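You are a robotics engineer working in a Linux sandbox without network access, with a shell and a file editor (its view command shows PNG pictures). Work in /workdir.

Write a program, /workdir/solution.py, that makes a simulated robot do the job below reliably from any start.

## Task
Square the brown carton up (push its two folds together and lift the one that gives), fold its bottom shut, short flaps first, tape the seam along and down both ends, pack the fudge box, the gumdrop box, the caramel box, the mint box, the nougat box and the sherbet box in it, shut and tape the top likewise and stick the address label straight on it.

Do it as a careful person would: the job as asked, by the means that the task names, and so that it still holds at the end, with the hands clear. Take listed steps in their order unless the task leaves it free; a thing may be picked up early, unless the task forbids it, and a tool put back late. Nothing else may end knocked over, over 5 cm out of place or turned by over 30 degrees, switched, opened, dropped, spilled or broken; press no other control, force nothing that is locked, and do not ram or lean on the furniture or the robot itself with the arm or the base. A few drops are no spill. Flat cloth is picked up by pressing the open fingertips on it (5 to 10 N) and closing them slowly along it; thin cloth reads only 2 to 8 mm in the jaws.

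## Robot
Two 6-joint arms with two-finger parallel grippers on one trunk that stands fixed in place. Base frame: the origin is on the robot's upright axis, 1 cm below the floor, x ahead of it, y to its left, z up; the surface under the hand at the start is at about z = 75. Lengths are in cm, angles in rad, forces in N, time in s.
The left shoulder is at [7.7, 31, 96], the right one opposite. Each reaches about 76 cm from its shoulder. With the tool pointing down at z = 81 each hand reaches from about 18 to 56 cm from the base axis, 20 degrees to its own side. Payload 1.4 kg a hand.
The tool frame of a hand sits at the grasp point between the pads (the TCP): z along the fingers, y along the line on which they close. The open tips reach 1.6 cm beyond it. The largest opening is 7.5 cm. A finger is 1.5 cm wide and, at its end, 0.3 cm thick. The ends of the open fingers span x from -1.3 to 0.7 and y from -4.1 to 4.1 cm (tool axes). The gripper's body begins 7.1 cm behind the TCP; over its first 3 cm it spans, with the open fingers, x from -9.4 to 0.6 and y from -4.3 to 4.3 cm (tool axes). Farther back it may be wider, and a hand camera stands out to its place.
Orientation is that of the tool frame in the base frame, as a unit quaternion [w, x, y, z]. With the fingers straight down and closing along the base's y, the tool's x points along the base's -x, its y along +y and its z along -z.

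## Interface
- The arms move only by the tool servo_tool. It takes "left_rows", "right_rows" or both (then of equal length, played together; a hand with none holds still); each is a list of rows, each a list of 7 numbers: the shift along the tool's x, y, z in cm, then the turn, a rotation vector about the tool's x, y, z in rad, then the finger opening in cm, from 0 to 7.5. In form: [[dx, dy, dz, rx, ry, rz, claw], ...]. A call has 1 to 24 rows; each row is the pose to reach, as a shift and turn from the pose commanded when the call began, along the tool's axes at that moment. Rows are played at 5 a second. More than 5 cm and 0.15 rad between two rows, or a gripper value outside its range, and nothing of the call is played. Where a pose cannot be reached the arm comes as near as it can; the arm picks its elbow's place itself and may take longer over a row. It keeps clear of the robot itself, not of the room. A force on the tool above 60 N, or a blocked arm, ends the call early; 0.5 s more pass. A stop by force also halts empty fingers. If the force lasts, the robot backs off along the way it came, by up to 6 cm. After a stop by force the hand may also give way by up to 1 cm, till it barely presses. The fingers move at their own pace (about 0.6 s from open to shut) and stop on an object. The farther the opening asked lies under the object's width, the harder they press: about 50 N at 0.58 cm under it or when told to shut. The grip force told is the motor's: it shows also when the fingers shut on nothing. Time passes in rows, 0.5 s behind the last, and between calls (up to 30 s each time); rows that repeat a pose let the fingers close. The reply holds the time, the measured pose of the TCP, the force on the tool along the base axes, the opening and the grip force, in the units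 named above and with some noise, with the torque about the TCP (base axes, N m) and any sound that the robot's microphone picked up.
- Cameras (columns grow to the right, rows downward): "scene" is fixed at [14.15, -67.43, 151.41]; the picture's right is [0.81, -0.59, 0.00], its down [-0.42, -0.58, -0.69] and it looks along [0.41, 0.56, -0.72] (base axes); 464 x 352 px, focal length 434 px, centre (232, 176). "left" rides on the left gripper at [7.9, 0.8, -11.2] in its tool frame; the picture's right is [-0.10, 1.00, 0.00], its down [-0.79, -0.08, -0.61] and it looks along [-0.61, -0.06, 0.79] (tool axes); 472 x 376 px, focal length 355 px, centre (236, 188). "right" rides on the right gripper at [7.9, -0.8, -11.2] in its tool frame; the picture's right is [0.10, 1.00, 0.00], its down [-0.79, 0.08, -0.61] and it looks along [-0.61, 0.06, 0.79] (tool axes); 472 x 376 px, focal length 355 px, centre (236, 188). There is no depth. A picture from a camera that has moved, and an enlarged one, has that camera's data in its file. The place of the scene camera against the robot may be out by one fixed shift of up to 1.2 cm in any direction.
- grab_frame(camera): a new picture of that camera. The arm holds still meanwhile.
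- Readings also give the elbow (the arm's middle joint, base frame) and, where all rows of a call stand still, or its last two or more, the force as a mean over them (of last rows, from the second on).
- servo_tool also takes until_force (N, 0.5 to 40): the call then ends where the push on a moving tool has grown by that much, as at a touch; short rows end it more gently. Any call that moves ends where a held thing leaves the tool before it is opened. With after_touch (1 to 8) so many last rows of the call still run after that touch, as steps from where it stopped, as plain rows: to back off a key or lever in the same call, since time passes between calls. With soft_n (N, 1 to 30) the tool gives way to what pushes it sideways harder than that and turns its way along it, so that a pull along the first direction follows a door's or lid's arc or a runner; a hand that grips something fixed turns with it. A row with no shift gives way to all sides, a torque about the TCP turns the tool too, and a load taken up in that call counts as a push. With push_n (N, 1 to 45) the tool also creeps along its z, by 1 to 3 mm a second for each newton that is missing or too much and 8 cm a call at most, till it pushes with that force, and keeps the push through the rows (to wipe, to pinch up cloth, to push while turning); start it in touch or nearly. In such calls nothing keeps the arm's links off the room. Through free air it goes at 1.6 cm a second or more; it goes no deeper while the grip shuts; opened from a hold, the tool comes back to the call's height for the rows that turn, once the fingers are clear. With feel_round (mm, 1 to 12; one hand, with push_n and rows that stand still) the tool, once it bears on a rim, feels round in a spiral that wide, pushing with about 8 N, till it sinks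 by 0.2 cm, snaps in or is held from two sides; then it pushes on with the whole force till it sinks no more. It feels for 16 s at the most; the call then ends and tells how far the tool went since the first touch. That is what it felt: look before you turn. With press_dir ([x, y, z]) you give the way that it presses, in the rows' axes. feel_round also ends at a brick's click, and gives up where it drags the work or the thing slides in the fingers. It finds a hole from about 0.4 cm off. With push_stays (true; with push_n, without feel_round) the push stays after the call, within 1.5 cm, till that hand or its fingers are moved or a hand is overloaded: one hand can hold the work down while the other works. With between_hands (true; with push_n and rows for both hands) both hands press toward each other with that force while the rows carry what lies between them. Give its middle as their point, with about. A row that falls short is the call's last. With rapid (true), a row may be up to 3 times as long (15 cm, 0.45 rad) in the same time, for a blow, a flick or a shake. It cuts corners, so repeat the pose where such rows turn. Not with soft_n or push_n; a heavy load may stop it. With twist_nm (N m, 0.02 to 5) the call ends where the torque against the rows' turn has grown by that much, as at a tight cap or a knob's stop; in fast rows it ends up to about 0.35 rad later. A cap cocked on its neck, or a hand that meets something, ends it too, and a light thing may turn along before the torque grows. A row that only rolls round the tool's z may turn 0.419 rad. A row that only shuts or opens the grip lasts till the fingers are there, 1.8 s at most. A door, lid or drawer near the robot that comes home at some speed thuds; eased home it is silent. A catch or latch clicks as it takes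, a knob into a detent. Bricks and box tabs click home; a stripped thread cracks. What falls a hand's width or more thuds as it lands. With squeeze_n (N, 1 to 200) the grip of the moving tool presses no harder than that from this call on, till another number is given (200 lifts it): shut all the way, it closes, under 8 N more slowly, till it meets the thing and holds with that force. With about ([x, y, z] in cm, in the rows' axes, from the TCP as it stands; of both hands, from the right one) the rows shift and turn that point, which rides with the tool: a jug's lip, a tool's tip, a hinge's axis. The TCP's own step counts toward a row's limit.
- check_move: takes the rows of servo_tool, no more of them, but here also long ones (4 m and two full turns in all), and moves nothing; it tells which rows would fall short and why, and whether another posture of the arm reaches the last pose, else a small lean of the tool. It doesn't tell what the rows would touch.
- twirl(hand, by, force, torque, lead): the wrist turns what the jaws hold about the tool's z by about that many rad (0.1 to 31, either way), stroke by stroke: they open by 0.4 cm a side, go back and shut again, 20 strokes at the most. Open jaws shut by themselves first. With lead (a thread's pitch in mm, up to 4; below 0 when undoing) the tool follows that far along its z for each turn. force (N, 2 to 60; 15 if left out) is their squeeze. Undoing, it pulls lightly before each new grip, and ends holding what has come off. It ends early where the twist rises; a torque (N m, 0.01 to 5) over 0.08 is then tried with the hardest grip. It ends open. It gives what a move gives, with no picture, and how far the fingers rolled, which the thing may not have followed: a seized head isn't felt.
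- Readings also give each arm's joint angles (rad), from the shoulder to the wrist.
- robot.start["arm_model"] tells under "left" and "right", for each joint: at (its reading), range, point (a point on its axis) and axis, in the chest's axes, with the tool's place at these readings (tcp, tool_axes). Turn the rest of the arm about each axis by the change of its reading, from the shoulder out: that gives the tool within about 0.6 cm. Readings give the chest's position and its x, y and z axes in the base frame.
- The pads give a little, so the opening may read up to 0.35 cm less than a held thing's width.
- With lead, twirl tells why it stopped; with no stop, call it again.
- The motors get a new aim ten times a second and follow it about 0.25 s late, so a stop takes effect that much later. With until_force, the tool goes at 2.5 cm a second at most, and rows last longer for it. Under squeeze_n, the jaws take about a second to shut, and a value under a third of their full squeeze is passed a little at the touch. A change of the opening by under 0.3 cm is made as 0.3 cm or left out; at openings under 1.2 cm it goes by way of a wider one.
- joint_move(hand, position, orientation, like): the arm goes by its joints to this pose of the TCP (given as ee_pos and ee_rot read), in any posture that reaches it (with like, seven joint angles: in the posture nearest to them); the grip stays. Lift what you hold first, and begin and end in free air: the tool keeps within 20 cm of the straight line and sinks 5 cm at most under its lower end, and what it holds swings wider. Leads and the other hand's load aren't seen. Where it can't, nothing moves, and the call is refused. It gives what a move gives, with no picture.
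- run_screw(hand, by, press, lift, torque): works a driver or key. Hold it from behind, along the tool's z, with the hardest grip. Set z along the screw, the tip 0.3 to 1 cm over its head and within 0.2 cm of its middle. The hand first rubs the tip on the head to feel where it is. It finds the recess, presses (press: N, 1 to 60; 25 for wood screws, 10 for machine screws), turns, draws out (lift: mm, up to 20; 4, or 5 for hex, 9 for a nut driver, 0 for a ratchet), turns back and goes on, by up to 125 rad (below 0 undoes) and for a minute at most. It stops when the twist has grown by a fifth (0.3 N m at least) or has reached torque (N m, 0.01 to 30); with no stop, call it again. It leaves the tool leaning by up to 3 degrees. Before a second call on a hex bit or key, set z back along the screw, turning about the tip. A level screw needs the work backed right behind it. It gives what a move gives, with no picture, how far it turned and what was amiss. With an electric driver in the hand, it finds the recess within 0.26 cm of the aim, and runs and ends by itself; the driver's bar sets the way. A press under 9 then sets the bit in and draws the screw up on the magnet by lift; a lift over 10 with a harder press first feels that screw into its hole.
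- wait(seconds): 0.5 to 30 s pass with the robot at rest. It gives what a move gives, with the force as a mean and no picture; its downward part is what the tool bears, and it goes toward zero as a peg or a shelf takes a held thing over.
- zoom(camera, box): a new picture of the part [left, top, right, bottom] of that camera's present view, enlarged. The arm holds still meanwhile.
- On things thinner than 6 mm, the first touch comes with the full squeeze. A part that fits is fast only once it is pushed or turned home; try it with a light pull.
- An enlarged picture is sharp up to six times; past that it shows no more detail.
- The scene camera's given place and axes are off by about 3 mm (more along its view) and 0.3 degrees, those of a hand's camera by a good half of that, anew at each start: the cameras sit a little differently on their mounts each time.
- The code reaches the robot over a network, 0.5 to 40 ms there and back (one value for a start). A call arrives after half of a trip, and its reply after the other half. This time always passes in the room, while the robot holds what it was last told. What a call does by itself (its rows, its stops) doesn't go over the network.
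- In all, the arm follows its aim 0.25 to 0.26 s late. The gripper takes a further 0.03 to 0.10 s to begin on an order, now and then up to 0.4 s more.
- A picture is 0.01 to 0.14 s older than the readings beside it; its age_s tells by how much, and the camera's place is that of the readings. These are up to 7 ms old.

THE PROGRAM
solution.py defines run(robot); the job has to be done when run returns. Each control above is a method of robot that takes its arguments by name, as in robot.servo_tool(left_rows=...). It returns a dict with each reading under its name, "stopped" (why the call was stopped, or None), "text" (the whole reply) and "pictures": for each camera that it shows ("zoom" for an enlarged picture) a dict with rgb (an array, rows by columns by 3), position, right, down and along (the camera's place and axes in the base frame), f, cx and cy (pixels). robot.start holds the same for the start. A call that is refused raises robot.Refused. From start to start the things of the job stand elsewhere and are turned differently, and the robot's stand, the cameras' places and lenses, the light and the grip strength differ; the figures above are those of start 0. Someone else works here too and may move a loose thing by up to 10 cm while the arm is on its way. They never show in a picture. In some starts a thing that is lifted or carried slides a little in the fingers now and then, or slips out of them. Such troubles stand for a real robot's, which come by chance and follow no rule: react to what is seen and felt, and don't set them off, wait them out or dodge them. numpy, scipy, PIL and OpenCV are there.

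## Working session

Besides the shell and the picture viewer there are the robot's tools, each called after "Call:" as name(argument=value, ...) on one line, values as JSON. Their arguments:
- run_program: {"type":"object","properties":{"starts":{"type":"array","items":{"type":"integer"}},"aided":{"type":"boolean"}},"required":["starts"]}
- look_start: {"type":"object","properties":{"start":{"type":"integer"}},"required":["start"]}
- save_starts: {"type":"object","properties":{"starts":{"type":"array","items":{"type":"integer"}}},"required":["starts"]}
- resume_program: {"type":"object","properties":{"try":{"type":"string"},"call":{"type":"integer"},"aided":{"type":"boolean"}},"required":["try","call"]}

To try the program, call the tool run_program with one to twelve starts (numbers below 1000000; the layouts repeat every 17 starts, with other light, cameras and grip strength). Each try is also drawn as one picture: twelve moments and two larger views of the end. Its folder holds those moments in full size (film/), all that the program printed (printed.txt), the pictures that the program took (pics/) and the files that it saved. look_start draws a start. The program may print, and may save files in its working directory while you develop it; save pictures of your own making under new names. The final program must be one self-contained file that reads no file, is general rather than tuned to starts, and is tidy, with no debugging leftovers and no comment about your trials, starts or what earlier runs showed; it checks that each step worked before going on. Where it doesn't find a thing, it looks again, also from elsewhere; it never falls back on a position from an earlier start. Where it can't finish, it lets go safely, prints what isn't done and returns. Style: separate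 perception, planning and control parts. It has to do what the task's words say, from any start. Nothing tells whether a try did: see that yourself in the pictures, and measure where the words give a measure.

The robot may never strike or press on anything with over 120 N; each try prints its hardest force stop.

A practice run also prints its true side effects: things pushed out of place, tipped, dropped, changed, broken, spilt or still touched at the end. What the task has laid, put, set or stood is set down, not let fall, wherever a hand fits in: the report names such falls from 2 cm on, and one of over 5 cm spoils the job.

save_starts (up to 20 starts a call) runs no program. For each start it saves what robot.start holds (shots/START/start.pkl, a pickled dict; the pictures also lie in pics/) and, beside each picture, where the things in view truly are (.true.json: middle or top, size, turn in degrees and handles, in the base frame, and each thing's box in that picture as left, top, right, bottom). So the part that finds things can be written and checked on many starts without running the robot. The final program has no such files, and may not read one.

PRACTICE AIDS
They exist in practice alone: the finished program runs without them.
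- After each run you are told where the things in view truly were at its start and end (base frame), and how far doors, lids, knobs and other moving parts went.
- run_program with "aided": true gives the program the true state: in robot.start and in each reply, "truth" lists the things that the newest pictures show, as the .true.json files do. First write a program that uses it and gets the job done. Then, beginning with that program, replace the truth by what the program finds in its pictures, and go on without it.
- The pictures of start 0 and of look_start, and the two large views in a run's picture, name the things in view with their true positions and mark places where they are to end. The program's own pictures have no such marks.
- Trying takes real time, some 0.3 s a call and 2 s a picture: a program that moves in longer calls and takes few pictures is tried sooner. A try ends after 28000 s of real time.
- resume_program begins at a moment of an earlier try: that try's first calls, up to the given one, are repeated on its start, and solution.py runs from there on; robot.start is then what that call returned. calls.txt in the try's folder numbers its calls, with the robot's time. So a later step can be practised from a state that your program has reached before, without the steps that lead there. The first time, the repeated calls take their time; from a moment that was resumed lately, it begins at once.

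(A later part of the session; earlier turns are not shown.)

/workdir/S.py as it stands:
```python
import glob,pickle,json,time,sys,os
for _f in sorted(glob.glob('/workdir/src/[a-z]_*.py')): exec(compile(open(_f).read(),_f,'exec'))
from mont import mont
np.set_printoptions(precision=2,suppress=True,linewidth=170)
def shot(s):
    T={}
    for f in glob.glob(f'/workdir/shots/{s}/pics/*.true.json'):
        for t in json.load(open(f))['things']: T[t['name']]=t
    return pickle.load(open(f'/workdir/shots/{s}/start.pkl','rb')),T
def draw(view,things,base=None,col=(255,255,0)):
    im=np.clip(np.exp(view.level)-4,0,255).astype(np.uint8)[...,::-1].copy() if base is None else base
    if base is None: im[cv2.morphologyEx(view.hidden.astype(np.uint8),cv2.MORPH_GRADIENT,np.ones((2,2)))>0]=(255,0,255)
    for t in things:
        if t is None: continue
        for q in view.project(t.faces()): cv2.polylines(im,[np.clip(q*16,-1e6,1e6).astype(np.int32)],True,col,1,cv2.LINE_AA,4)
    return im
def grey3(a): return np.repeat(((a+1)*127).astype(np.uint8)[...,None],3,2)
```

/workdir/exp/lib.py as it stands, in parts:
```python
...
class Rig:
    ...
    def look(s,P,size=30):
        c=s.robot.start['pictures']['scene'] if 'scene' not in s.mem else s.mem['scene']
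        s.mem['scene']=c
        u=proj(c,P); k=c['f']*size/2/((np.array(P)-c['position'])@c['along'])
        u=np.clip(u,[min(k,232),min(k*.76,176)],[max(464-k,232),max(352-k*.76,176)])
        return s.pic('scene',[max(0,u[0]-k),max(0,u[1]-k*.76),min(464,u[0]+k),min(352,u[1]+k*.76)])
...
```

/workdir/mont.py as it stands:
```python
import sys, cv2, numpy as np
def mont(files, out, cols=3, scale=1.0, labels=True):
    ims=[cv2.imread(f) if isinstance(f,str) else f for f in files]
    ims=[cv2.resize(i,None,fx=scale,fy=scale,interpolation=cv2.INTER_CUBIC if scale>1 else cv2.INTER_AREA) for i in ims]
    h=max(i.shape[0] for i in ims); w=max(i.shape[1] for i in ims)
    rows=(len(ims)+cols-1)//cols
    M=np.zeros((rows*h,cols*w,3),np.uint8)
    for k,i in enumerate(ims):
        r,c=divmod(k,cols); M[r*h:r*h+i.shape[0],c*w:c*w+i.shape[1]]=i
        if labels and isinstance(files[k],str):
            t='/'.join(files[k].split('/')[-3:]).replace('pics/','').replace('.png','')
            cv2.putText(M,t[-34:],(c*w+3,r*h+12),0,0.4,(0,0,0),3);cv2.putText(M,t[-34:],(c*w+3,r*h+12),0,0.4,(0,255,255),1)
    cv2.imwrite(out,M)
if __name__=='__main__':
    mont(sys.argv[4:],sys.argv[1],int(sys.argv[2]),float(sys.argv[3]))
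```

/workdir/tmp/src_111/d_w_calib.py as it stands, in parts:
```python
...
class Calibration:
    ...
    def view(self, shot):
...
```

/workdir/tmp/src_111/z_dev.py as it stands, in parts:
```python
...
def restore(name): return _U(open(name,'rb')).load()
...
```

```bash
cd /workdir && export PYTHONPATH=$PYTHONPATH:. OMP_NUM_THREADS=1 OPENBLAS_NUM_THREADS=1 && ./show Label look_at_laid_label look_at_label find_laid_label label_pinch peeling like_paper; cat tmp/lb2.py; grep -h "label (" runs/112_*/log.txt | cut -c1-120; grep "take_label" runs/112_*/log.txt runs/108_*/log.txt| cut -c1-150
```

```text
# c_things.py
class Label(Thing):
    """The label, with x along it away from the end that overhangs its feeder. That end may be bent up."""
    height: float = 7.5
    bent: float = 0.
    LENGTH, WIDTH = 11.4, 7.6

    face = property(lambda self: self.frame @ shift(z=self.height))

    def blocks(self):
        """The feeder, and the label on it."""
        return [Block(self.frame @ shift(2.6, 0, self.height / 2), vec(5.9, 6, self.height / 2)),
                Block(self.face, vec(self.LENGTH / 2, self.WIDTH / 2, 0.5))]

    def faces(self):
        halves = self.face @ shift(self.LENGTH / 4), self.face @ rot_y(self.bent) @ shift(-self.LENGTH / 4)
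        return apply(np.stack(np.broadcast_arrays(*halves), -3), rectangle(self.LENGTH / 2, self.WIDTH))
# i_eyes.py
    def look_at_laid_label(self, expected):
        middle, views = place_of(expected.face), [self.view('right')] if self.hands.pinching['right'] else []
        for _ in range(2):
            views += self.glance('left', middle, (19, 34), views, steepness=25)
            label = find_laid_label(expected, views + [self.close_up(middle, 26)])
            if label:
                return label
        raise Trouble('the label is not on the carton')
# i_eyes.py
    def look_at_label(self):
        label = self.place.label
        self.place.label = self.look_for(label, lambda reach, views: find_label(label, reach, views), ('right', 'right'), 5)
        return self.place.label
# e_find.py
def find_laid_label(expected, views):
    return fit_seed(expected, dict(x=1.2, y=1.2, yaw=6, bent=0.1 + expected.bent / 3), views,
                    lambda view: like_paper(view, expected))[0]
# g_plans.py
def label_pinch(face, tilt, slant, flip):
    """The tool with a label's end between its pads, bent up by the tilt."""
    tip = fingertip_at(vec(0, -1.6 * sin(slant), 0), rot_z(slant) @ rot_y(90) @ rot_z(90 + flip))
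    return face @ shift(Label.LENGTH / 2 - LABEL_FREE) @ rot_y(tilt) @ tip
# g_plans.py
def peeling(label, pinch, heights):
    """The pinch at these heights over a label, whose far end stays in place until it hangs free."""
    ahead = LABEL_FREE - np.sqrt(LABEL_FREE ** 2 - np.minimum(heights, 0.65 * LABEL_FREE) ** 2)
    return pose(label.way(ahead, 0, heights)) @ pinch
# e_find.py
def like_paper(view, label):
    light = cv2.morphologyEx(view.level.min(-1), cv2.MORPH_CLOSE, np.ones((5, 5)))
    spots = view.project(label.point(*grid(np.arange(-5, 6), np.arange(-3, 4), label.height)))
    white = np.percentile(view.sample(light, spots), 85)
    return 2 * ramp(light, white - 0.3, white - 0.05) * ramp(norm(view.tint), 0.35, 0.2) - 1
"""replay box looks with the present code; prints the bad ones: lb2.py RUN.."""
from S import *
import S,glob,sys
from multiprocessing import Pool
def one(p):
    d=restore(p)
    if d['name']!='look_at_box': return
    n=d['a'][0]; t=d['truth'].get(n+' box')
    if not t or t['tilt']>5 or t['centre'][2]<70: return
    P=d['before']; box=P.boxes[n]; shots=d['shots']; k=0; b=None; hv=[]; sc=[]
    fs=S.fit_seed
    def f(*a):
        r=fs(*a); sc.append(round(float(r[1]),2)); return r
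    S.fit_seed=f
    for sh in shots:
        v=d['cal'].view(sh)
        if sh.camera!='scene': hv.append(v); continue
        b=find_box(n,box,(4,13,26)[k],[w.beside(P.carton) for w in hv+[v]],P.things(box)); k+=1
        if b: break
    S.fit_seed=fs
    if b is None: return p,n,None,sc
    return p,n,np.r_[apply(inverse(b.middle)@d['G'],t['centre']),wrap(b.yaw-t['yaw']-90,180),b.size[0]/t['size'][1]-1,b.size[2]/t['size'][2]-1],sc,b.place[:2].round(),len(hv)
if __name__=='__main__':
    R=[r for r in Pool(2).map(one,sorted(sum((glob.glob(f'runs/{a}*/look*.pkl') for a in sys.argv[1:]),[]))) if r]
    E=np.array([r[2] for r in R if r[2] is not None]); print(len(R),'looks; rms',np.sqrt((E**2).mean(0)).round(2),'median',np.median(np.abs(E),0).round(2))
    for r in R:
        if r[2] is None or (np.abs(r[2])>[.7,.6,.5,7,.1,.15]).any(): print(r[0][5:-4],r[1],None if r[2] is None else r[2].round(1),*r[3:])
   1106 label (59.5,-37.9,5.7) b0 (array([ 59.2, -37.9,  81. ]), 6.0, [80.5, 80.6])
   1122 label (44.7,-8.5,131.3) b21 (array([44.3, -8.3, 85.2]), 132.0, [83.4, 86.1])
   1127 label (43.9,-9.1,139.1) b7 (array([43.4, -9. , 85.1]), 143.0, [83.0, 86.2])
   1132 label (43.5,-9.0,144.6) b31 (array([43., -9., 85.]), 145.0, [83.0, 86.1])
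   1204 label (49.0,-45.5,-4.7) b0 (array([ 49.5, -45.4,  82.9]), -4.0, [82.1, 82.2])
   1217 label (45.4,-3.0,144.1) b18 (array([45.2, -2.8, 86.8]), 143.0, [85.1, 87.1])
   1222 label (45.3,-3.1,139.6) b17 (array([45.3, -2.9, 86.8]), 139.0, [85.1, 87.1])
   1233 label (45.3,-3.0,139.1) b-0 (array([45.5, -3.1, 85.9]), 139.0, [85.1, 85.3])
   1261 label (48.2,-6.6,135.0) b-0 (array([48.4, -6.6, 85.9]), 135.0, [85.1, 85.2])
   1015 label (70.3,-35.4,-0.7) b0 (array([ 70.3, -35.4,  81.4]), -1.0, [80.9, 81.0])
   1028 label (43.4,-8.8,140.3) b15 (array([43.5, -8.5, 85.2]), 140.0, [83.9, 85.6])
   1040 label (43.5,-8.6,140.2) b0 (array([43.6, -8.6, 84.3]), 140.0, [83.9, 84.0])
   1069 label (43.5,-8.7,140.9) b0 (array([43.6, -8.6, 84.3]), 140.0, [83.9, 84.0])
   1194 label (63.4,-40.9,-4.6) b0 (array([ 63.5, -40.8,  82.6]), -4.0, [82.4, 82.5])
   1208 label (45.1,-12.0,140.1) b19 (array([ 44.8, -11.5,  86.6]), 141.0, [85.5, 87.5])
   1213 label (44.7,-11.8,137.9) b22 (array([ 44.5, -11.3,  86.6]), 139.0, [85.5, 87.5])
   1225 label (44.8,-11.5,138.8) b-0 (array([ 44.7, -11.5,  85.6]), 139.0, [85.5, 85.6])
   1253 label (44.9,-11.5,138.7) b0 (array([ 44.7, -11.5,  85.6]), 139.0, [85.4, 85.5])
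   1058 label (55.0,-30.3,-4.0) b0 (array([ 54.8, -29.9,  82.1]), -4.0, [82.1, 82.2])
   1072 label (47.9,-0.5,-31.8) b12 (array([48.2, -0.1, 86. ]), -32.0, [85.1, 86.9])
   1085 label (48.0,-0.1,-32.2) b-0 (array([48. , -0.1, 85.1]), -33.0, [85.1, 85.2])
   1113 label (47.9,-0.2,-31.7) b-0 (array([47.9, -0.1, 85.1]), -32.0, [85.1, 85.1])
   997 label (69.8,-21.7,-14.8) b0 (array([ 70. , -21.5,  82.6]), -14.0, [82.3, 82.4])
   1009 label (41.3,-13.7,-44.1) b13 (array([ 41.6, -13.9,  86.7]), -44.0, [85.3, 87.5])
   1021 label (41.2,-13.8,-43.4) b-0 (array([ 41.4, -13.7,  85.6]), -43.0, [85.3, 85.3])
   1053 label (41.2,-13.8,-43.0) b-0 (array([ 41.4, -13.7,  85.6]), -43.0, [85.3, 85.3])
   1388 label (57.2,-45.8,-2.4) b0 (array([ 56.9, -45.6,  82.6]), -2.0, [82.1, 82.3])
   1401 label (42.8,-8.3,130.2) b12 (array([42.1, -9.2, 86.6]), 140.0, [85.2, 87.3])
   1406 label (42.5,-9.8,140.1) b12 (array([ 41.3, -10.6,  86.6]), 150.0, [85.2, 87.2])
runs/112_start124/log.txt:   1110 . take_label:6 | r tip 26.7 -18.4 7.5 lag -0.1 -0.2 0.1 F -2 -2 2 g4.0/0
runs/112_start124/log.txt:   1112 . take_label:8 | r tip 26.5 -18.2 11.2 lag 1.8 1.2 5.9 F 6 2 -14 g0.6/60
runs/112_start126/log.txt:   1208 . take_label:6 | r tip 26.1 -27.7 7.8 lag -0.1 0.0 0.0 F -0 -1 0 g4.0/0
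runs/112_start126/log.txt:   1210 . take_label:8 | r tip 27.9 -26.5 17.5 lag -0.0 0.2 -0.2 F 0 0 -2 g0.0/57
runs/112_start128/log.txt:   1019 . take_label:6 | r tip 33.1 -8.0 7.6 lag 0.2 -0.1 0.2 F -2 -2 2 g4.0/0
runs/112_start128/log.txt:   1021 . take_label:8 | r tip 35.0 -6.8 17.1 lag 0.1 0.1 0.1 F -0 1 -2 g0.0/51
runs/112_start136/log.txt:   1199 . take_label:6 | r tip 29.4 -14.3 7.5 lag -0.0 0.0 0.1 F -1 -1 0 g4.0/0
runs/112_start136/log.txt:   1201 . take_label:8 | r tip 31.2 -13.1 17.1 lag -0.0 0.2 0.0 F -1 -1 -2 g0.0/50
runs/112_start138/log.txt:   1063 . take_label:6 | r tip 18.9 -20.2 7.3 lag 0.0 0.0 -0.0 F -1 -1 1 g4.0/0
runs/112_start138/log.txt:   1065 . take_label:8 | r tip 20.9 -19.1 16.8 lag 0.0 0.0 -0.1 F -0 -0 -1 g0.0/59
runs/112_start139/log.txt:   1001 . take_label:6 | r tip 23.6 6.8 7.4 lag 0.1 0.0 0.3 F -3 -1 1 g4.0/0
runs/112_start139/log.txt:   1003 . take_label:8 | r tip 25.8 7.8 16.9 lag -0.1 0.0 0.2 F 0 1 -2 g0.0/54
runs/112_start140/log.txt:   1392 . take_label:6 | r tip 31.2 -23.5 7.6 lag 0.1 -0.0 0.1 F -1 -1 1 g4.0/0
runs/112_start140/log.txt:   1394 . take_label:8 | r tip 33.1 -22.1 17.1 lag 0.0 0.0 0.1 F 1 -1 -2 g0.0/57
runs/108_start119/log.txt:   1172 . take_label:6 | r tip 30.2 -19.6 7.4 lag 0.1 0.0 -0.0 F -2 -1 2 g4.0/0
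runs/108_start119/log.txt:   1174 . take_label:8 | r tip 32.1 -18.3 16.7 lag 0.1 0.0 0.2 F -0 -1 -1 g0.0/50
runs/108_start120/log.txt:   1243 . take_label:6 | r tip 31.1 -17.3 7.5 lag 0.0 0.1 0.0 F -1 -1 2 g4.0/0
runs/108_start120/log.txt:   1245 . take_label:8 | r tip 32.9 -15.9 17.0 lag 0.0 0.1 0.0 F 1 1 -2 g0.0/59
runs/108_start127/log.txt:   1097 . take_label:6 | r tip 36.1 -24.4 6.9 lag 0.1 0.0 0.4 F -4 -1 1 g4.0/0
runs/108_start127/log.txt:   1099 . take_label:8 | r tip 38.4 -24.3 16.5 lag 0.0 -0.1 0.3 F 3 1 -2 g0.0/50
runs/108_start131/log.txt:   1072 . take_label:6 | r tip 29.9 -35.2 7.1 lag 0.2 0.1 0.1 F -1 -0 1 g4.0/0
runs/108_start131/log.txt:   1074 . take_label:8 | r tip 31.9 -33.8 16.7 lag 0.1 -0.1 0.0 F 2 1 -2 g0.0/52
runs/108_start132/log.txt:   1189 . take_label:6 | r tip 27.1 -22.0 7.6 lag -0.1 -0.0 0.0 F -2 -2 1 g4.0/0
runs/108_start132/log.txt:   1191 . take_label:8 | r tip 29.0 -20.6 17.2 lag -0.0 -0.1 -0.1 F 0 -1 -1 g0.0/58
```

```bash
cd /workdir && export PYTHONPATH=$PYTHONPATH:. OMP_NUM_THREADS=1 OPENBLAS_NUM_THREADS=1 && cat tmp/lv.py; rm -f tmp/m.png; python tmp/lv.py runs/112_start140/look1401.pkl | sed 's/np.float64//g'; ./show search refine best_views Sighting; grep -n "LABEL_FREE\b.*=\|LABEL_PIN.*=" src/*.py | head -3
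```

```text
from S import *
import S,sys
d=restore(sys.argv[1]); e=d['a'][0]; t=d['truth'].get('address label'); print(e, t and (apply(d['G'],t['centre']),t['yaw']+90))
ag=S.agreement; T=[]
def a(th,s):
    r=ag(th,s); v=s.view; im=np.clip(np.exp(v.level)-4,0,255).astype(np.uint8)[...,::-1].copy(); lk=np.dstack([(127+127*s.likeness).astype(np.uint8)]*3).copy()
    for f in th.faces(): cv2.polylines(lk,[np.rint(v.project(f)).astype(np.int32)],True,(0,0,255),1)
    c=v.project(place_of(th.face)); h=10*v.focal/norm(place_of(v.frame)-place_of(th.face)); M=np.array([[100/h,0,100-c[0]*100/h],[0,100/h,100-c[1]*100/h]])
    o=np.vstack([cv2.warpAffine(x,M,(200,200)) for x in (im,lk)]); cv2.putText(o,'%.2f %.2f'%r,(3,215),0,.45,(0,255,0)); T.append(o); return r
S.agreement=a; hv=[]
for sh in d['shots']:
    v=d['cal'].view(sh)
    if sh.camera!='scene': hv.append(v); continue
    del T[:]; print(find_laid_label(e,hv+[v]))
cv2.imwrite('tmp/m.png',np.hstack(T[:6]))
Label(x=(41.90569991148327), y=(-9.531472761109336), table=(75.08728673195506), yaw=(139.99571811739892), scale=1.0, height=(10.488045791153514), bent=18) (array([42.1 , -9.21, 86.59]), 140.0)
Label(x=(42.83630479865241), y=(-8.278072352240764), table=(75.08728673195506), yaw=(130.2080122588656), scale=1.0, height=(10.488045791153514), bent=(12.150638908557744))
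# d_vision.py
def search(thing, spread, sightings, rounds=12, crowd=120):
    """Vary the fields named in `spread` until the thing fits the sightings; gives it and its score."""
    names, sigma = list(spread), np.array(list(spread.values()), float)
    start = np.array([getattr(thing, name) for name in names], float)
    for sighting in sightings:
        sighting.attend(thing.faces().reshape(-1, 3), 3 + 2 * spread.get('x', 0))

    def scores(guesses):
        faces = varied(thing, names, guesses).faces()
        return sum(sighting.score(faces) for sighting in sightings) - 0.1 * norm((guesses - start) / sigma) ** 2

    dice = np.random.default_rng(0)
    guesses = np.vstack([start, start + sigma * dice.normal(size=(3 * crowd, len(names)))])
    values = scores(guesses)
    for reach, axis in zip(np.geomspace(0.7, 0.06, rounds), itertools.cycle(np.eye(len(names), dtype=bool))):
        best = np.argsort(-values)[:crowd // 8]
        steps = dice.standard_t(2, size=(crowd, len(names))) * (dice.random((crowd, len(names))) < 0.5)
        first, second, third = guesses[dice.choice(best, (3, crowd))]
        fresh = first + 0.5 * (second - third) * dice.random((crowd, 1)) + 0.6 * reach * sigma * steps
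        sweep = np.where(axis, np.linspace(start - 3 * sigma, start + 3 * sigma, 17), guesses[best[0]])
        fresh = np.vstack([np.clip(fresh, start - 3 * sigma, start + 3 * sigma), sweep])
        guesses, values = np.vstack([guesses[best], fresh]), np.r_[values[best], scores(fresh)]
    return varied(thing, names, guesses[values.argmax()]), values.max()
# d_vision.py
def refine(thing, spread, sightings):
    """Lay the outline of a nearly placed thing onto its contours."""
    names, sigma = list(spread), np.array(list(spread.values()), float)
    start = np.array([getattr(thing, name) for name in names], float)
    contours = [(inverse(sighting.view.frame), sighting.contour((thing.faces(), 1.))) for sighting in sightings]

    def misses(steps):
        faces = varied(thing, names, start + sigma * steps).faces()
        seen = [apply(camera, faces) for camera, _ in contours]
        return np.concatenate([beyond_outline(faces, rays) * norm(faces).mean() / 0.15
                               for faces, (_, rays) in zip(seen, contours)])

    return varied(thing, names, start + sigma * robust_fit(misses, len(names)))
# e_find.py
def best_views(thing, views, most=5):
    """The views that show the thing whole and largest."""
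    corners = thing.faces().reshape(-1, 3)

    def worth(view):
        pixels = view.project(corners)
        share = (view.shows(pixels) & ~view.sample(view.hidden, pixels)).mean()
        return (share - 0.55) * min(10., view.focal / norm(place_of(view.frame) - thing.place))

    return [view for view in sorted(views, key=worth)[::-1][:most] if worth(view) > 0]
# d_vision.py
class Sighting:
    """What one view says about one thing.

    `likeness` gives for each pixel how much it looks like the thing: from -1, over 0 where the
    picture cannot tell, to 1.
    """

    def __init__(self, view, likeness):
        self.view = view
        self.likeness = np.where(view.hidden, np.maximum(likeness, 0), likeness).astype(np.float32)

    def attend(self, points, slack):
        """Prepare to score guesses that lie within `slack` of the points."""
        view = self.view
        self.density = view.focal / norm(points.mean(0) - place_of(view.frame))
        pixels = view.project(points)
        low = np.clip(pixels.min(0) - slack * self.density, 0, view.size - 1)
        high = np.clip(pixels.max(0) + slack * self.density, low + 1, view.size)
        step = max(1., np.sqrt(np.prod(high - low) / 1500))
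        spots = np.stack(grid(np.arange(low[0], high[0], step), np.arange(low[1], high[1], step)), -1)
        spots += np.random.default_rng(0).uniform(-0.5, 0.5, spots.shape) * step
        self.rays = view.rays(spots)
        self.gains = view.sample(cv2.GaussianBlur(self.likeness, (0, 0), step / 4), spots) * (step / self.density) ** 2
        slopes = [cv2.Sobel(view.level, cv2.CV_32F, *order, scale=1 / 8) for order in ((1, 0), (0, 1))]
        reach = max(1, int(0.2 * self.density))
        self.edges = np.stack([cv2.GaussianBlur(
            cv2.dilate(ramp(np.abs(slopes[0] * np.float32(cos(angle)) + slopes[1] * np.float32(sin(angle))).max(-1),
                            0.015, 0.06) * ~view.hidden, np.ones((2 * reach + 1,) * 2)), (0, 0), reach)
            for angle in range(0, 180, 30)]) - 0.3 * ~view.hidden

    def score(self, faces):
        """For each guess: the area of likeness that it covers, and the length of edges that it explains."""
        seen = apply(inverse(self.view.frame), faces)
        area = (beyond_outline(seen, self.rays) < 0) @ self.gains
        starts = seen.reshape(len(seen), -1, 1, 3)
        runs = np.roll(seen, -1, -2).reshape(starts.shape) - starts
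        points = starts + runs * np.linspace(0.1, 0.9, 5)[:, None]
        pixels = self.view.pixels(points)
        ways = pixels[:, :, 3:4] - pixels[:, :, 2:3]
        bins = np.rint(np.arctan2(ways[..., 0], -ways[..., 1]) * 6 / np.pi).astype(int) % 6
        index = np.clip(np.rint(pixels), 0, self.view.size - 1).astype(int)
        shown = self.view.shows(pixels) & ~covered(seen, points.reshape(len(seen), -1, 3)).reshape(pixels.shape[:-1])
        length = (self.edges[bins, index[..., 1], index[..., 0]] * shown * norm(ways)).sum((1, 2)) / self.density
        return area + 0.3 * length

    def contour(self, near=None, most=250):
        """Rays along the border of what looks like the thing, where nothing hides it."""
        inside = (self.likeness > 0).astype(np.uint8)
        inside = cv2.morphologyEx(inside, cv2.MORPH_OPEN, np.ones((3, 3)))
        border = (inside > cv2.erode(inside, np.ones((3, 3)))) & (cv2.erode(self.likeness, np.ones((5, 5))) < -0.4)
        pixels = np.argwhere(border & ~self.view.hidden)[:, ::-1]
        smooth = cv2.GaussianBlur(self.likeness, (0, 0), 1.)
        slope = np.stack([self.view.sample(cv2.Sobel(smooth, cv2.CV_32F, *order, scale=1 / 8), pixels)
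                          for order in ((1, 0), (0, 1))], -1)
        depth = np.clip(self.view.sample(smooth, pixels) / (norm(slope) + 1e-6), -2, 2)
        rays = self.view.rays(pixels - depth[:, None] * unit(slope))
        if near is not None:
            faces, slack = near
            seen = apply(inverse(self.view.frame), faces)
            rays = rays[np.abs(beyond_outline(seen, rays)) * norm(seen).mean() < slack]
        return rays[::len(rays) // most + 1]
src/g_plans.py:461:LABEL_FREE = 9.5        # how much of the label sticks out of the fingers
src/g_plans.py:462:LABEL_PIN = 4.4         # from its middle to where it is pressed on first
```

View /workdir/tmp/m.png

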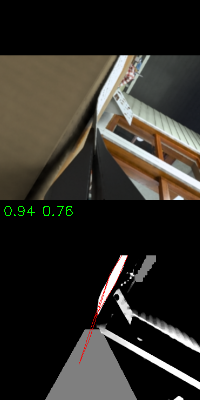

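```bash
cd /workdir && export PYTHONPATH=$PYTHONPATH:. OMP_NUM_THREADS=1 OPENBLAS_NUM_THREADS=1 && cat > tmp/sh.py <<'E'
"""all shots of saved looks, hidden parts tinted: sh.py look.pkl.."""
from S import *
import sys
rows=[]
for f in sys.argv[1:]:
    d=restore(f); T=[]
    for sh in d['shots']:
        v=d['cal'].view(sh); im=np.clip(np.exp(v.level)-4,0,255).astype(np.uint8)[...,::-1].copy()
        im[v.hidden]=(im[v.hidden]*0.6+[80,0,0]).astype(np.uint8)
        im=cv2.resize(im,(260,200)); cv2.putText(im,sh.camera,(3,15),0,.5,(0,255,0)); T.append(im)
    rows+=T[:4]
rows+=[rows[0]*0]*(-len(rows)%4)
cv2.imwrite('tmp/m.png',np.vstack([np.hstack(rows[i:i+4]) for i in range(0,len(rows),4)]))
E
rm -f tmp/m.png; python tmp/sh.py runs/112_start140/look1401.pkl runs/112_start124/look1127.pkl runs/112_start126/look1217.pkl runs/112_start139/look1009.pkl; ./show glance plan_glance
```

```text
# i_eyes.py
    def glance(self, hand, target, distances, unlike=(), steepness=35, side=None):
        """Views of the target from a handy posture: one, or none if there is no way.

        If it can, the camera keeps away from the views `unlike`, and on the given `side` of the target.
        """
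        hands, room = self.hands, room_of(self.place)
        if hands.busy(hand) or hands.load[hand] is not None:
            return []
        arm, (middles, radii) = hands.arm[hand], hands.balls(OTHER[hand])
        room = replace(room, balls=(middles, radii - 3.5 * hands.busy(OTHER[hand])))
        joints = viewpoints(hand, arm, target, distances, room, steepness)
        if not len(joints):
            return []
        cost = norm((joints - hands.joints(hand)) * [1.5, 1, 1, 1, 1, 0.7])
        sights = unit(place_of(arm.tool(joints) @ hand_camera(hand)) - target)
        if side is not None:
            cost += 8 * norm(sights - unit(side))
        for view in unlike:
            cost += 6 * ramp(norm(sights - unit(place_of(view.frame) - target)), 0.6, 0)
        middles, radii = arm.balls(joints, 0)
        scene_line = np.linspace(target, place_of(self.overview.frame), 20)
        cost += 3 * ramp((cdist(middles.reshape(-1, 3), scene_line).min(1).reshape(-1, len(radii)) - radii).min(1), 16, 0)
        for index in np.argsort(cost)[:3]:
            with contextlib.suppress(Trouble):
                hands.travel(hand, joints[index], room)
                return [self.view(hand)]
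        return []
```

View /workdir/tmp/m.png

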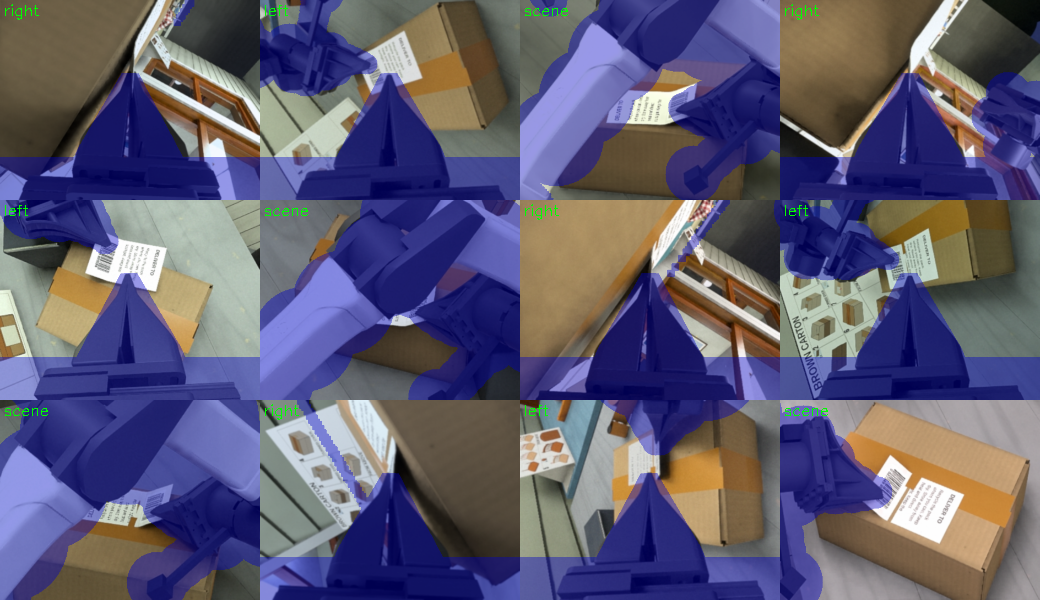

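```bash
cd /workdir && sed -n 1,200p src/h_control.py
```

```text
# =============================================================================================
# Control: driving the two arms
# =============================================================================================

class Hands:
    """Moves the tools to true poses; the arm models turn these into what the motors should read."""

    def __init__(self, robot):
        self.robot = robot
        self.reading = dict(robot.start)
        self.ideal = {hand: Arm(hand) for hand in HANDS}
        self.arm = dict(self.ideal)
        self.order = {hand: self.read_pose(hand) for hand in HANDS}
        self.sent = dict(self.order)
        self.sense = dict.fromkeys(HANDS, np.zeros(6))
        self.gap = dict.fromkeys(HANDS, OPEN)
        self.load = dict.fromkeys(HANDS)
        self.pinching = dict.fromkeys(HANDS, False)
        self.holding_down = dict.fromkeys(HANDS, False)
        self.adrift = set()

    def call(self, control, **arguments):
        try:
            reply = getattr(self.robot, control)(**arguments)
        except self.robot.Refused as refusal:
            raise Trouble(f'{control} was refused: {refusal}') from refusal
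        self.reading.update(reply)
        return reply

    def read_pose(self, hand):
        w, x, y, z = self.reading[f'{hand}_ee_rot']
        return pose(self.reading[f'{hand}_ee_pos'], Rotation.from_quat([x, y, z, w]).as_matrix())

    def joints(self, hand):
        return self.ideal[hand].solve(self.read_pose(hand))[0]

    def ordered_joints(self, hand):
        return self.ideal[hand].solve(self.order[hand])[0]

    def tool(self, hand):
        return self.arm[hand].tool(self.joints(hand))

    def fingertip(self, hand):
        return apply(self.tool(hand), FINGERTIP)

    def opening(self, hand):
        return self.reading[f'{hand}_finger_gap']

    def holds(self, hand):
        """Whether the fingers, told once more to shut, still meet something thick."""
        self.play({hand: [self.order[hand]] * 8})
        return self.opening(hand) > 1

    def busy(self, hand):
        return self.pinching[hand] or self.holding_down[hand]

    def balls(self, hand):
        """They cover the arm as it is and as it is aimed, since the robot keeps the aims of its arms apart."""
        middles, radii = self.arm[hand].balls(np.array([self.joints(hand), self.ordered_joints(hand)]), self.opening(hand), self.load[hand])
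        return np.vstack(middles), np.tile(radii, 2)

    def pressing(self, hand, tool, force):
        return self.arm[hand].exerting(tool, (force, FINGERTIP))

    def wait(self, seconds):
        self.call('wait', seconds=seconds)

    def move(self, step=3., turn=0.13, **goals):
        """Straight through the poses given for each hand, by at most `step` and `turn` a row."""
        corners = {hand: [self.order[hand]] for hand in goals}
        for hand, tools in goals.items():
            joints, margins = self.arm[hand].solve(np.reshape(tools, (-1, 4, 4)))
            if margins.min() < -0.15:
                raise Trouble(f'a pose is out of the {hand} arm\'s reach')
            corners[hand] += list(self.ideal[hand].tool(np.clip(joints, *JOINT_RANGE)))
        self.play(in_steps(corners, step, turn))

    def lower(self, hand, tool, heights):
        """Down by way of these heights over the pose, making up for what the hand strays; gives how high it stays."""
        trim = np.zeros(3)
        for goal in shift(z=heights) @ tool:
            self.move(**{hand: pose(trim) @ goal}, step=1.2)
            miss = place_of(goal - self.tool(hand))
            trim = np.clip(trim + miss, -1.5, 1.5)
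        return -miss[2]

    def insist(self, **goals):
        """A move of open fingers. The robot stops it if card that was between both pads comes free; it then goes on."""
        try:
            self.move(**goals)
        except Trouble as trouble:
            if 'left the tool' not in str(trouble):
                raise
            self.move(**goals)

    def play(self, paths, **options):
        aims = {}
        for hand, path in paths.items():
            aims[hand], self.sense[hand] = self.ideal[hand].leading(np.array([self.order[hand], *path]), self.sense[hand])
            aims[hand][0] = self.sent[hand]
        aims = in_steps(aims, 4.95, 0.148)
        count = len(next(iter(aims.values())))
        for batch in np.array_split(np.arange(count), -(-count // 24)):
            self.send({hand: [poses[index] for index in batch] for hand, poses in aims.items()}, **options)
        self.order.update({hand: path[-1] for hand, path in paths.items()})

    def send(self, aims, gaps=None, **options):
        reply = self.call('servo_tool', **options, **{f'{hand}_rows': self.rows(hand, aims[hand], gaps) for hand in aims})
        self.adrift.update(hand for hand in HANDS if reply['stopped'] or f'{hand} hand out of reach' in reply['text'])
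        self.sent.update({hand: aims[hand][-1] for hand in aims})
        if reply['stopped']:
            for hand in aims:
                self.count_from(hand, self.read_pose(hand))
            raise Trouble(f'a move was cut short ({reply["stopped"]})')

    def count_from(self, hand, order):
        self.order[hand], self.sent[hand], self.sense[hand] = order, order, np.zeros(6)

    def aim_anew(self, hand, order):
        """After a stop or a shortfall, the pose from which the robot counts its rows is not known. This sets it."""
        x, y, z, w = Rotation.from_matrix(order[:3, :3]).as_quat().tolist()
        self.count_from(hand, self.read_pose(hand))
        with contextlib.suppress(Trouble):
            if not self.call('joint_move', hand=hand, position=place_of(order).tolist(), orientation=[w, x, y, z])['stopped']:
                self.count_from(hand, order)
                self.adrift.remove(hand)

    def rows(self, hand, aims, gaps):
        start = self.sent[hand]
        return [[*apply(inverse(start), place_of(aim)).round(4).tolist(), *turn_between(start, aim).round(6).tolist(), float(gap)]
                for aim, gap in zip(aims, gaps or itertools.repeat(self.gap[hand]))]

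    def grip(self, squeeze=200, **gaps):
        gaps = {hand: gap for hand, gap in gaps.items() if gap != self.gap[hand]}
        if gaps:
            self.gap.update(gaps)
            self.play({hand: [self.order[hand]] for hand in gaps}, squeeze_n=squeeze)

    def grip_gently(self, hand, width):
        """Take hold of thin card of about this width; gives whether the fingers met it.

        The jaws close by steps of 0.3 cm, and a whole step into the card would crush it. So single steps are taken
        from ever narrower openings till one ends in a light squeeze, which is then kept up.
        """
        start = min(OPEN - 0.4, width + 0.8)
        while start > width - 0.6:
            self.gap[hand] = start
            self.send({hand: [self.sent[hand]] * 2}, gaps=[start + 0.4, start])
            start = min(start, self.opening(hand) + 0.02)
            self.grip(**{hand: self.opening(hand) - 0.21})
            force = self.reading[f'{hand}_finger_force']
            if force > GENTLE + 0.3:
                self.grip(GENTLE, **{hand: 0})
                return True
            start -= np.clip((GENTLE + 1 - force) / 38, 0.03, 0.1)
        return False

    def pinch(self, hand):
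        self.pinching[hand] = True
        self.grip(**{hand: 0})

    def unpinch(self, hand, clear):
        self.grip(**{hand: PINCH_GAP})
        self.pinching[hand] = False
        self.move(**{hand: clear}, step=2)

    def draw_back(self, hand, distance, way=None):
        """Along the fingers or the given way, as far as the arm can."""
        tool = self.tool(hand)
        tools = pose(np.outer(np.linspace(0, distance, 9), -tool[:3, 2] if way is None else unit(way))) @ tool
        self.move(**{hand: tools[max(0, np.cumprod(self.arm[hand].solve(tools)[1] > -0.02).sum() - 1)]}, step=2)

    def travel(self, hand, goal, room, step=4.5):
        """To a tool pose or a posture, round whatever is in the room."""
        arm = self.arm[hand]
        if goal.ndim == 2:
            goal, margin = arm.solve(goal)
            if margin < -0.03:
                raise Trouble(f'a goal is out of the {hand} arm\'s reach')
        if hand in self.adrift:
            self.aim_anew(hand, self.read_pose(hand))
        start, goal = np.clip([self.ordered_joints(hand), goal], *JOINT_RANGE)
        if np.abs(goal - start).max() < 0.003:
            return
        room = replace(room, balls=self.balls(OTHER[hand]))
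        poses = self.ideal[hand].tool(plan_route(arm, start, goal, room, self.opening(hand), self.load[hand]))
        path = [poses[0]]
        for before, after in zip(poses, poses[1:]):
            if norm(place_of(after) - place_of(path[-1])) > step or norm(turn_between(path[-1], after)) > 0.032 * step:
                path.append(before)
        self.play({hand: path[1:] + [poses[-1]]})
        miss = norm(place_of(poses[-1] - self.read_pose(hand)))
        if miss > 2.5 and self.load[hand] is None:
            self.adrift.add(hand)
        if hand in self.adrift:
            if miss > 4:
                raise Trouble(f'the {hand} arm fell short of its goal')
            self.aim_anew(hand, poses[-1])
```

```bash
cd /workdir && ./show viewpoints; awk '/^    def /{name=$2} /hands\.(travel|grip)\(/{sub(/^ +/,""); print name, substr($0,1,60)}' src/j_job.py | awk '{n=$1; sub(/\(.*/,"",n); k=($0~/\.grip\(/)?"G":"t"; s[n]=s[n] k; if(!(n in o)){o[n]=++c; l[c]=n}} END{for(i=1;i<=c;i++) printf "%s:%s ", l[i], s[l[i]]}'; ./show shift_standing wall_touches plan_turn bring_toward set_on_spot plan_slide lay_on_side
```

```text
# f_planning.py
def viewpoints(hand, arm, target, distances, room, steepness=45):
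    """Postures from which the hand's camera looks past the fingertips at the target."""
    camera = hand_camera(hand)
    sight = ATTITUDES[:, :3, :3] @ camera[:3, :3] @ unit([0, -0.2, 1])
    steep = sight[:, 2] < -sin(steepness)
    ranges = np.random.default_rng(0).uniform(*distances, (steep.sum(), 1))
    tools = pose(target - sight[steep] * ranges, ATTITUDES[steep, :3, :3]) @ pose(-place_of(camera))
    joints, margins = arm.solve(tools)
    joints = joints[(margins > 0.12) & (np.abs(joints[:, 0]) < 1.3) & (joints[:, 1] > -0.3)]
    return joints[room.clearances(*arm.balls(joints, OPEN)).min(-1) > 3.5]
give_way:t let_go:G hold_down:Gt nudge:tGt clear_hands:t take_box:tGt carrying_box:t move_box:tG drag_box:tGt pack_box:tG take_gun:GGtG lay_gun:tG slide_flat:Gt unfold:Gt overbend:Gttt take_flap:Gt tip_upright:tGt take_between_tips:Gt push_short_flaps:Gt press_flap:Gt lay_strip:ttt take_label:Gt lay_label:t rub_label_on:Gt # j_job.py
    def shift_standing(self, plan, goal, squeeze):
        """Between two fingertips, which at the end make up for what they have lagged."""
        hands, carton = self.hands, self.place.carton
        paths, aims = self.take_between_tips(plan, goal, squeeze)
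        targets = {hand: goal.point(apply(inverse(carton.frame), hands.fingertip(hand))[0], -SIDE[hand] * (goal.width / 2 + CARD), 0)
                   for hand in HANDS}
        hands.move(**aims, step=0.7)
        lags = {hand: pose((targets[hand] - hands.fingertip(hand)) * [1, 1, 0]) for hand in HANDS}
        self.place.carton = carton.moved_to(goal.frame)
        hands.move(**{hand: lags[hand] @ aims[hand][-1] for hand in HANDS}, step=0.7)
        hands.move(**{hand: lags[hand] @ paths[hand][-2:] for hand in HANDS}, step=0.7)
# g_plans.py
def wall_touches(hand, carton, goal, along, room):
    """A point on a long wall as the standing carton goes to the goal, and the rooms; the first and last are clear of it.

    The left hand has the far wall, the right one the near wall.
    """
    ways = [carton.moved_to(blend(carton.frame, goal.frame, part)) for part in (0, 0, 0.5, 1, 1)]
    frames = [way.frame @ shift(along, -SIDE[hand] * (carton.width / 2 + CARD + out), carton.rim - 3.5)
              for way, out in zip(ways, (3, 0, 0, 0, 3))]
    return frames, [room.plus(way.blocks()) for way in ways]
# g_plans.py
def plan_turn(arm, hand, carton, goal, room, squeeze):
    """Poses in which a fingertip turns the carton on the spot, by one end of a wall."""
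    along = 0.35 * carton.length * SIDE[hand] * np.sign(goal.yaw - carton.yaw)
    return plan_touch(arm, *wall_touches(hand, carton, goal, along, room), SIDE[hand] * squeeze * Y, tip_lead)
# j_job.py
    def bring_toward(self, spot):
        """A full carton would skew if it were turned by the middles of its walls, so it is first slid and then turned."""
        carton = self.place.carton
        if carton.is_near(spot, 2, 90):
            with contextlib.suppress(NoWay):
                return self.shift_standing(plan_turn, replace(carton, yaw=spot.yaw), 1)
        elif carton.contents:
            spot = replace(spot, yaw=carton.yaw)
        return self.shift_standing(plan_slide, spot, 9 if carton.contents else 6)
# j_job.py
    def set_on_spot(self, spot):
        leeway = iter(((2, 3), (2, 3), (2.5, 4), (3.5, 5), (5, 8)))
        self.shape(lambda carton: carton.is_near(spot, *next(leeway)), lambda: self.bring_toward(spot), 4, x=2, y=2, yaw=5)
# g_plans.py
def plan_slide(arm, hand, carton, goal, room, squeeze):
    """Poses in which a gripping fingertip takes the carton along by the middle of a wall."""
    frames, rooms = wall_touches(hand, carton, goal, 0, room)
    with contextlib.suppress(NoWay):
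        return plan_touch(arm, frames, rooms, SIDE[hand] * squeeze * Y, least=0.2)
    return plan_touch(arm, frames, rooms, SIDE[hand] * squeeze * Y)
# j_job.py
    def lay_on_side(self):
        standing, squeezes = self.place.carton, iter((8, 11, 12))
        self.until(lambda: self.place.carton.lying, lambda: self.roll_over(next(squeezes)), lambda: self.eyes.look_at_rolled_carton(standing))
```

```bash
cd /workdir && sed -n '/^#7/,$p' runs/112_start133/log.txt | grep -v "sync\|let_go\|draw_back" | cut -c1-200 | head -40; sed -n '/^#7/,/^#9/p' runs/112_start140/log.txt | grep "see(\|Try\|^#" | cut -c1-150 | head -40
```

```text
#7 tape the botto @805 4s
   809 . take_between_tips:11 | l tip -0.1 9.0 14.9 lag 0.1 -0.2 0.3 F 4 2 -2 g0.0/35 | r tip 0.0 -8.9 15.1 lag -0.0 0.0 0.1 F 0 -0 1 g0.0/39
   810 . shift_standing:6 | l tip -0.1 7.0 14.9 lag -1.8 -3.1 0.5 F -2 5 0 g0.0/35 | r tip -3.9 -10.2 15.2 lag 0.7 0.5 0.5 F 1 -6 -2 g0.0/39
   811 . shift_standing:9 | l tip -0.0 8.8 14.9 lag -1.2 -3.3 0.5 F -2 4 -0 g0.0/35 | r tip -0.2 -8.9 15.2 lag 0.7 0.6 0.6 F -0 -6 -1 g0.0/39
   812 . shift_standing:10 | l tip -0.1 12.1 15.0 lag 0.0 -0.2 0.2 F -6 -2 2 g0.0/35 | r tip 0.1 -11.8 15.1 lag 0.1 -0.0 0.1 F 1 1 -2 g0.0/39
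  817 see(44.1,-10.8,-43) c88 N90 R100 F90 L99 | (no truth)
   820 . take_between_tips:11 | l tip -13.2 -4.0 13.8 lag 0.2 -0.0 0.2 F -3 0 -0 g0.0/35 | r tip 13.0 -4.0 13.7 lag -0.0 0.0 0.3 F 6 3 -1 g0.0/39
   821 . roll_over:6 | l tip -12.8 -4.0 14.2 lag 2.6 0.0 3.8 F -9 -0 -0 g0.0/35 | r tip 12.4 -4.1 13.8 lag -3.2 -0.0 0.8 F 8 0 -1 g0.0/39
   824 . roll_over:7 | l tip -11.0 16.1 12.9 lag -0.0 -0.1 0.1 F -3 -4 2 g0.0/34 | r tip 7.8 11.0 18.6 lag -0.4 -1.7 -6.1 F -2 -4 11 g0.0/39
   825 . roll_over:9 | l tip -15.4 4.7 12.1 lag 0.0 -0.1 0.2 F 1 1 -1 g0.0/35 | r tip 14.4 6.6 18.6 lag 0.9 -2.1 -6.3 F -3 -2 9 g0.0/39
  830 see(51.4,-12.0,-44) c88  | (no truth)
  840 see(51.1,-12.4,-43) c88 N90 R90 F90 L90 | (no truth)
   843 . take_between_tips:11 | l tip -0.1 9.0 15.0 lag 0.1 -0.2 0.2 F 3 2 -1 g0.0/35 | r tip -0.0 -9.0 15.2 lag 0.0 0.1 0.0 F -0 -2 1 g0.0/39
   844 . shift_standing:6 | l tip -6.4 5.0 14.9 lag -0.9 -3.4 -0.1 F 3 9 -3 g0.0/34 | r tip -6.2 -12.6 15.3 lag 0.7 0.5 0.4 F 1 -5 -3 g0.0/39
   845 . shift_standing:9 | l tip -0.1 8.8 14.9 lag -1.0 -3.4 -0.1 F 2 7 -2 g0.0/35 | r tip 0.1 -8.9 15.4 lag 0.6 0.6 0.3 F -4 -7 2 g0.0/39
   846 . shift_standing:10 | l tip -0.0 11.9 15.2 lag 0.0 -0.0 -0.0 F -2 -1 2 g0.0/35 | r tip 0.3 -11.9 15.1 lag -0.0 -0.0 0.1 F 2 2 -2 g0.0/39
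  851 see(43.8,-10.8,-44) c88 N90 R90 F90 L90 | (no truth)
   854 . take_between_tips:11 | l tip -13.1 -3.9 13.7 lag 0.2 -0.1 0.3 F -2 0 0 g0.0/34 | r tip 12.9 -4.0 13.8 lag 0.0 0.0 0.2 F 4 1 0 g0.0/39
   855 . roll_over:6 | l tip -12.8 -4.0 14.4 lag 3.5 0.1 5.3 F -11 0 -0 g0.0/35 | r tip 12.3 -4.1 14.0 lag -4.5 -0.1 0.9 F 9 -1 0 g0.0/39
   858 . roll_over:7 | l tip -12.1 16.0 13.1 lag 1.6 -0.0 0.1 F -10 -1 1 g0.0/35 | r tip 12.1 9.3 12.3 lag -6.3 0.4 0.5 F 7 -6 1 g0.0/39
   859 . roll_over:9 | l tip -15.4 4.6 12.2 lag 0.0 -0.0 0.1 F 1 2 -1 g0.0/34 | r tip 15.4 4.5 12.0 lag -0.0 0.1 0.3 F -4 -5 -0 g0.0/39
  864 see(55.4,-0.4,-56) c88  | (no truth)
  874 see(55.1,0.0,-57) c88 N90 R90 F90 L90 | (no truth)
Trying again: there is no way to put a fingertip there
  883 see(55.2,0.1,-57) c88 N90 R90 F90 L90 | (no truth)
Trying again: there is no way to put a fingertip there
  892 see(55.1,-0.0,-57) c87 N90 R90 F90 L90 | (no truth)
Trying again: there is no way to put a fingertip there
  901 see(55.1,0.0,-57) c87 N90 R90 F90 L90 | (no truth)
Trying again: there is no way to put a fingertip there
  910 see(55.1,-0.0,-57) c87 N90 R90 F90 L90 | (no truth)
   913 . take_between_tips:11 | l tip -13.1 -4.0 13.7 lag 0.1 -0.0 0.3 F -1 -1 -0 g0.0/35 | r tip 12.9 -4.0 13.9 lag 0.0 0.0 0.1 F 3 3 -2 g0.0/39
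   914 . roll_over:6 | l tip -12.6 -4.2 14.2 lag 2.6 0.3 3.5 F -13 -1 -2 g0.0/35 | r tip 12.2 -4.3 13.9 lag -6.5 -1.1 0.8 F 11 -0 -1 g0.0/39
   918 . roll_over:7 | l tip -10.8 -2.3 12.9 lag -0.0 0.0 0.2 F -1 -3 1 g0.0/35 | r tip 5.7 -4.7 12.8 lag 0.1 0.0 0.1 F -2 -5 2 g0.0/38
   919 . roll_over:9 | l tip -15.3 4.6 11.9 lag -0.0 -0.0 0.3 F 2 1 -2 g0.0/35 | r tip 15.4 4.6 12.0 lag -0.1 0.0 0.3 F -2 -3 1 g0.0/38
  924 see(58.4,0.8,-49) c88  | (no truth)
  934 see(58.9,1.3,-45) c88 N90 R90 F90 L90 | (no truth)
FAILED lay the carton on its side 934 Trouble('it did not work in several tries') until:2292 < lay_on_side:2793 < run:3337
   935 end (no truth)
#7 tape the botto @718 14s
  730 see(42.4,-6.5,-41) c89 N90 R100 F90 L98 | T(42.3,-6.5,-41) t0 c88 bb90 fb90 lb96 rb96
  743 see(54.3,3.9,-59) c89  | T(53.7,3.1,-59) t0 c88 lb96 rb96
  753 see(53.8,3.2,-59) c88 N90 R90 F90 L90 | T(53.7,3.1,-59) t0 c88 bb90 fb90 lb96 rb96
Trying again: there is no way to put a fingertip there
  762 see(53.8,3.1,-59) c87 N90 R90 F90 L90 | T(53.7,3.1,-59) t0 c88 bb90 fb90 lb96 rb96
Trying again: there is no way to put a fingertip there
  771 see(53.8,3.1,-59) c88 N90 R90 F90 L90 | T(53.7,3.1,-59) t0 c88 bb90 fb90 lb96 rb96
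Trying again: there is no way to put a fingertip there
  780 see(53.9,3.1,-59) c87 N90 R90 F90 L90 | T(53.7,3.1,-59) t0 c88 bb90 fb90 lb96 rb96
Trying again: there is no way to put a fingertip there
  789 see(53.9,3.1,-59) c88 N90 R90 F90 L90 | T(53.7,3.1,-59) t0 c88 bb90 fb90 lb96 rb96
  803 see(55.4,4.4,-61) c88  | T(54.8,3.7,-60) t0 c88 lb96 rb96
  813 see(55.0,3.9,-60) c88 N90 R90 F90 L90 | T(54.8,3.7,-60) t0 c88 bb90 fb90 lb96 rb96
Trying again: there is no way to put a fingertip there
  822 see(55.1,3.8,-60) c88 N90 R90 F90 L90 | T(54.8,3.7,-60) t0 c88 bb90 fb90 lb96 rb96
Trying again: there is no way to put a fingertip there
  831 see(55.0,3.8,-60) c88 N90 R90 F90 L90 | T(54.8,3.7,-60) t0 c88 bb90 fb90 lb96 rb96
Trying again: there is no way to put a fingertip there
  840 see(55.0,3.6,-60) c87 N90 R90 F90 L90 | T(54.8,3.7,-60) t0 c88 bb90 fb90 lb96 rb96
Trying again: there is no way to put a fingertip there
  849 see(55.0,3.6,-60) c87 N90 R90 F90 L90 | T(54.8,3.7,-60) t0 c88 bb90 fb90 lb96 rb96
  863 see(47.4,0.1,-62) c88  | T(51.1,1.6,-61) t90 c88 lb96 rb96
#8 lay the carton @868 13s
  884 see(43.5,4.3,-27) c88 N2 F-6 | T(43.2,4.0,-29) t0 c88 ft-5 lb95
#9 stand it on it @884 1s
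```

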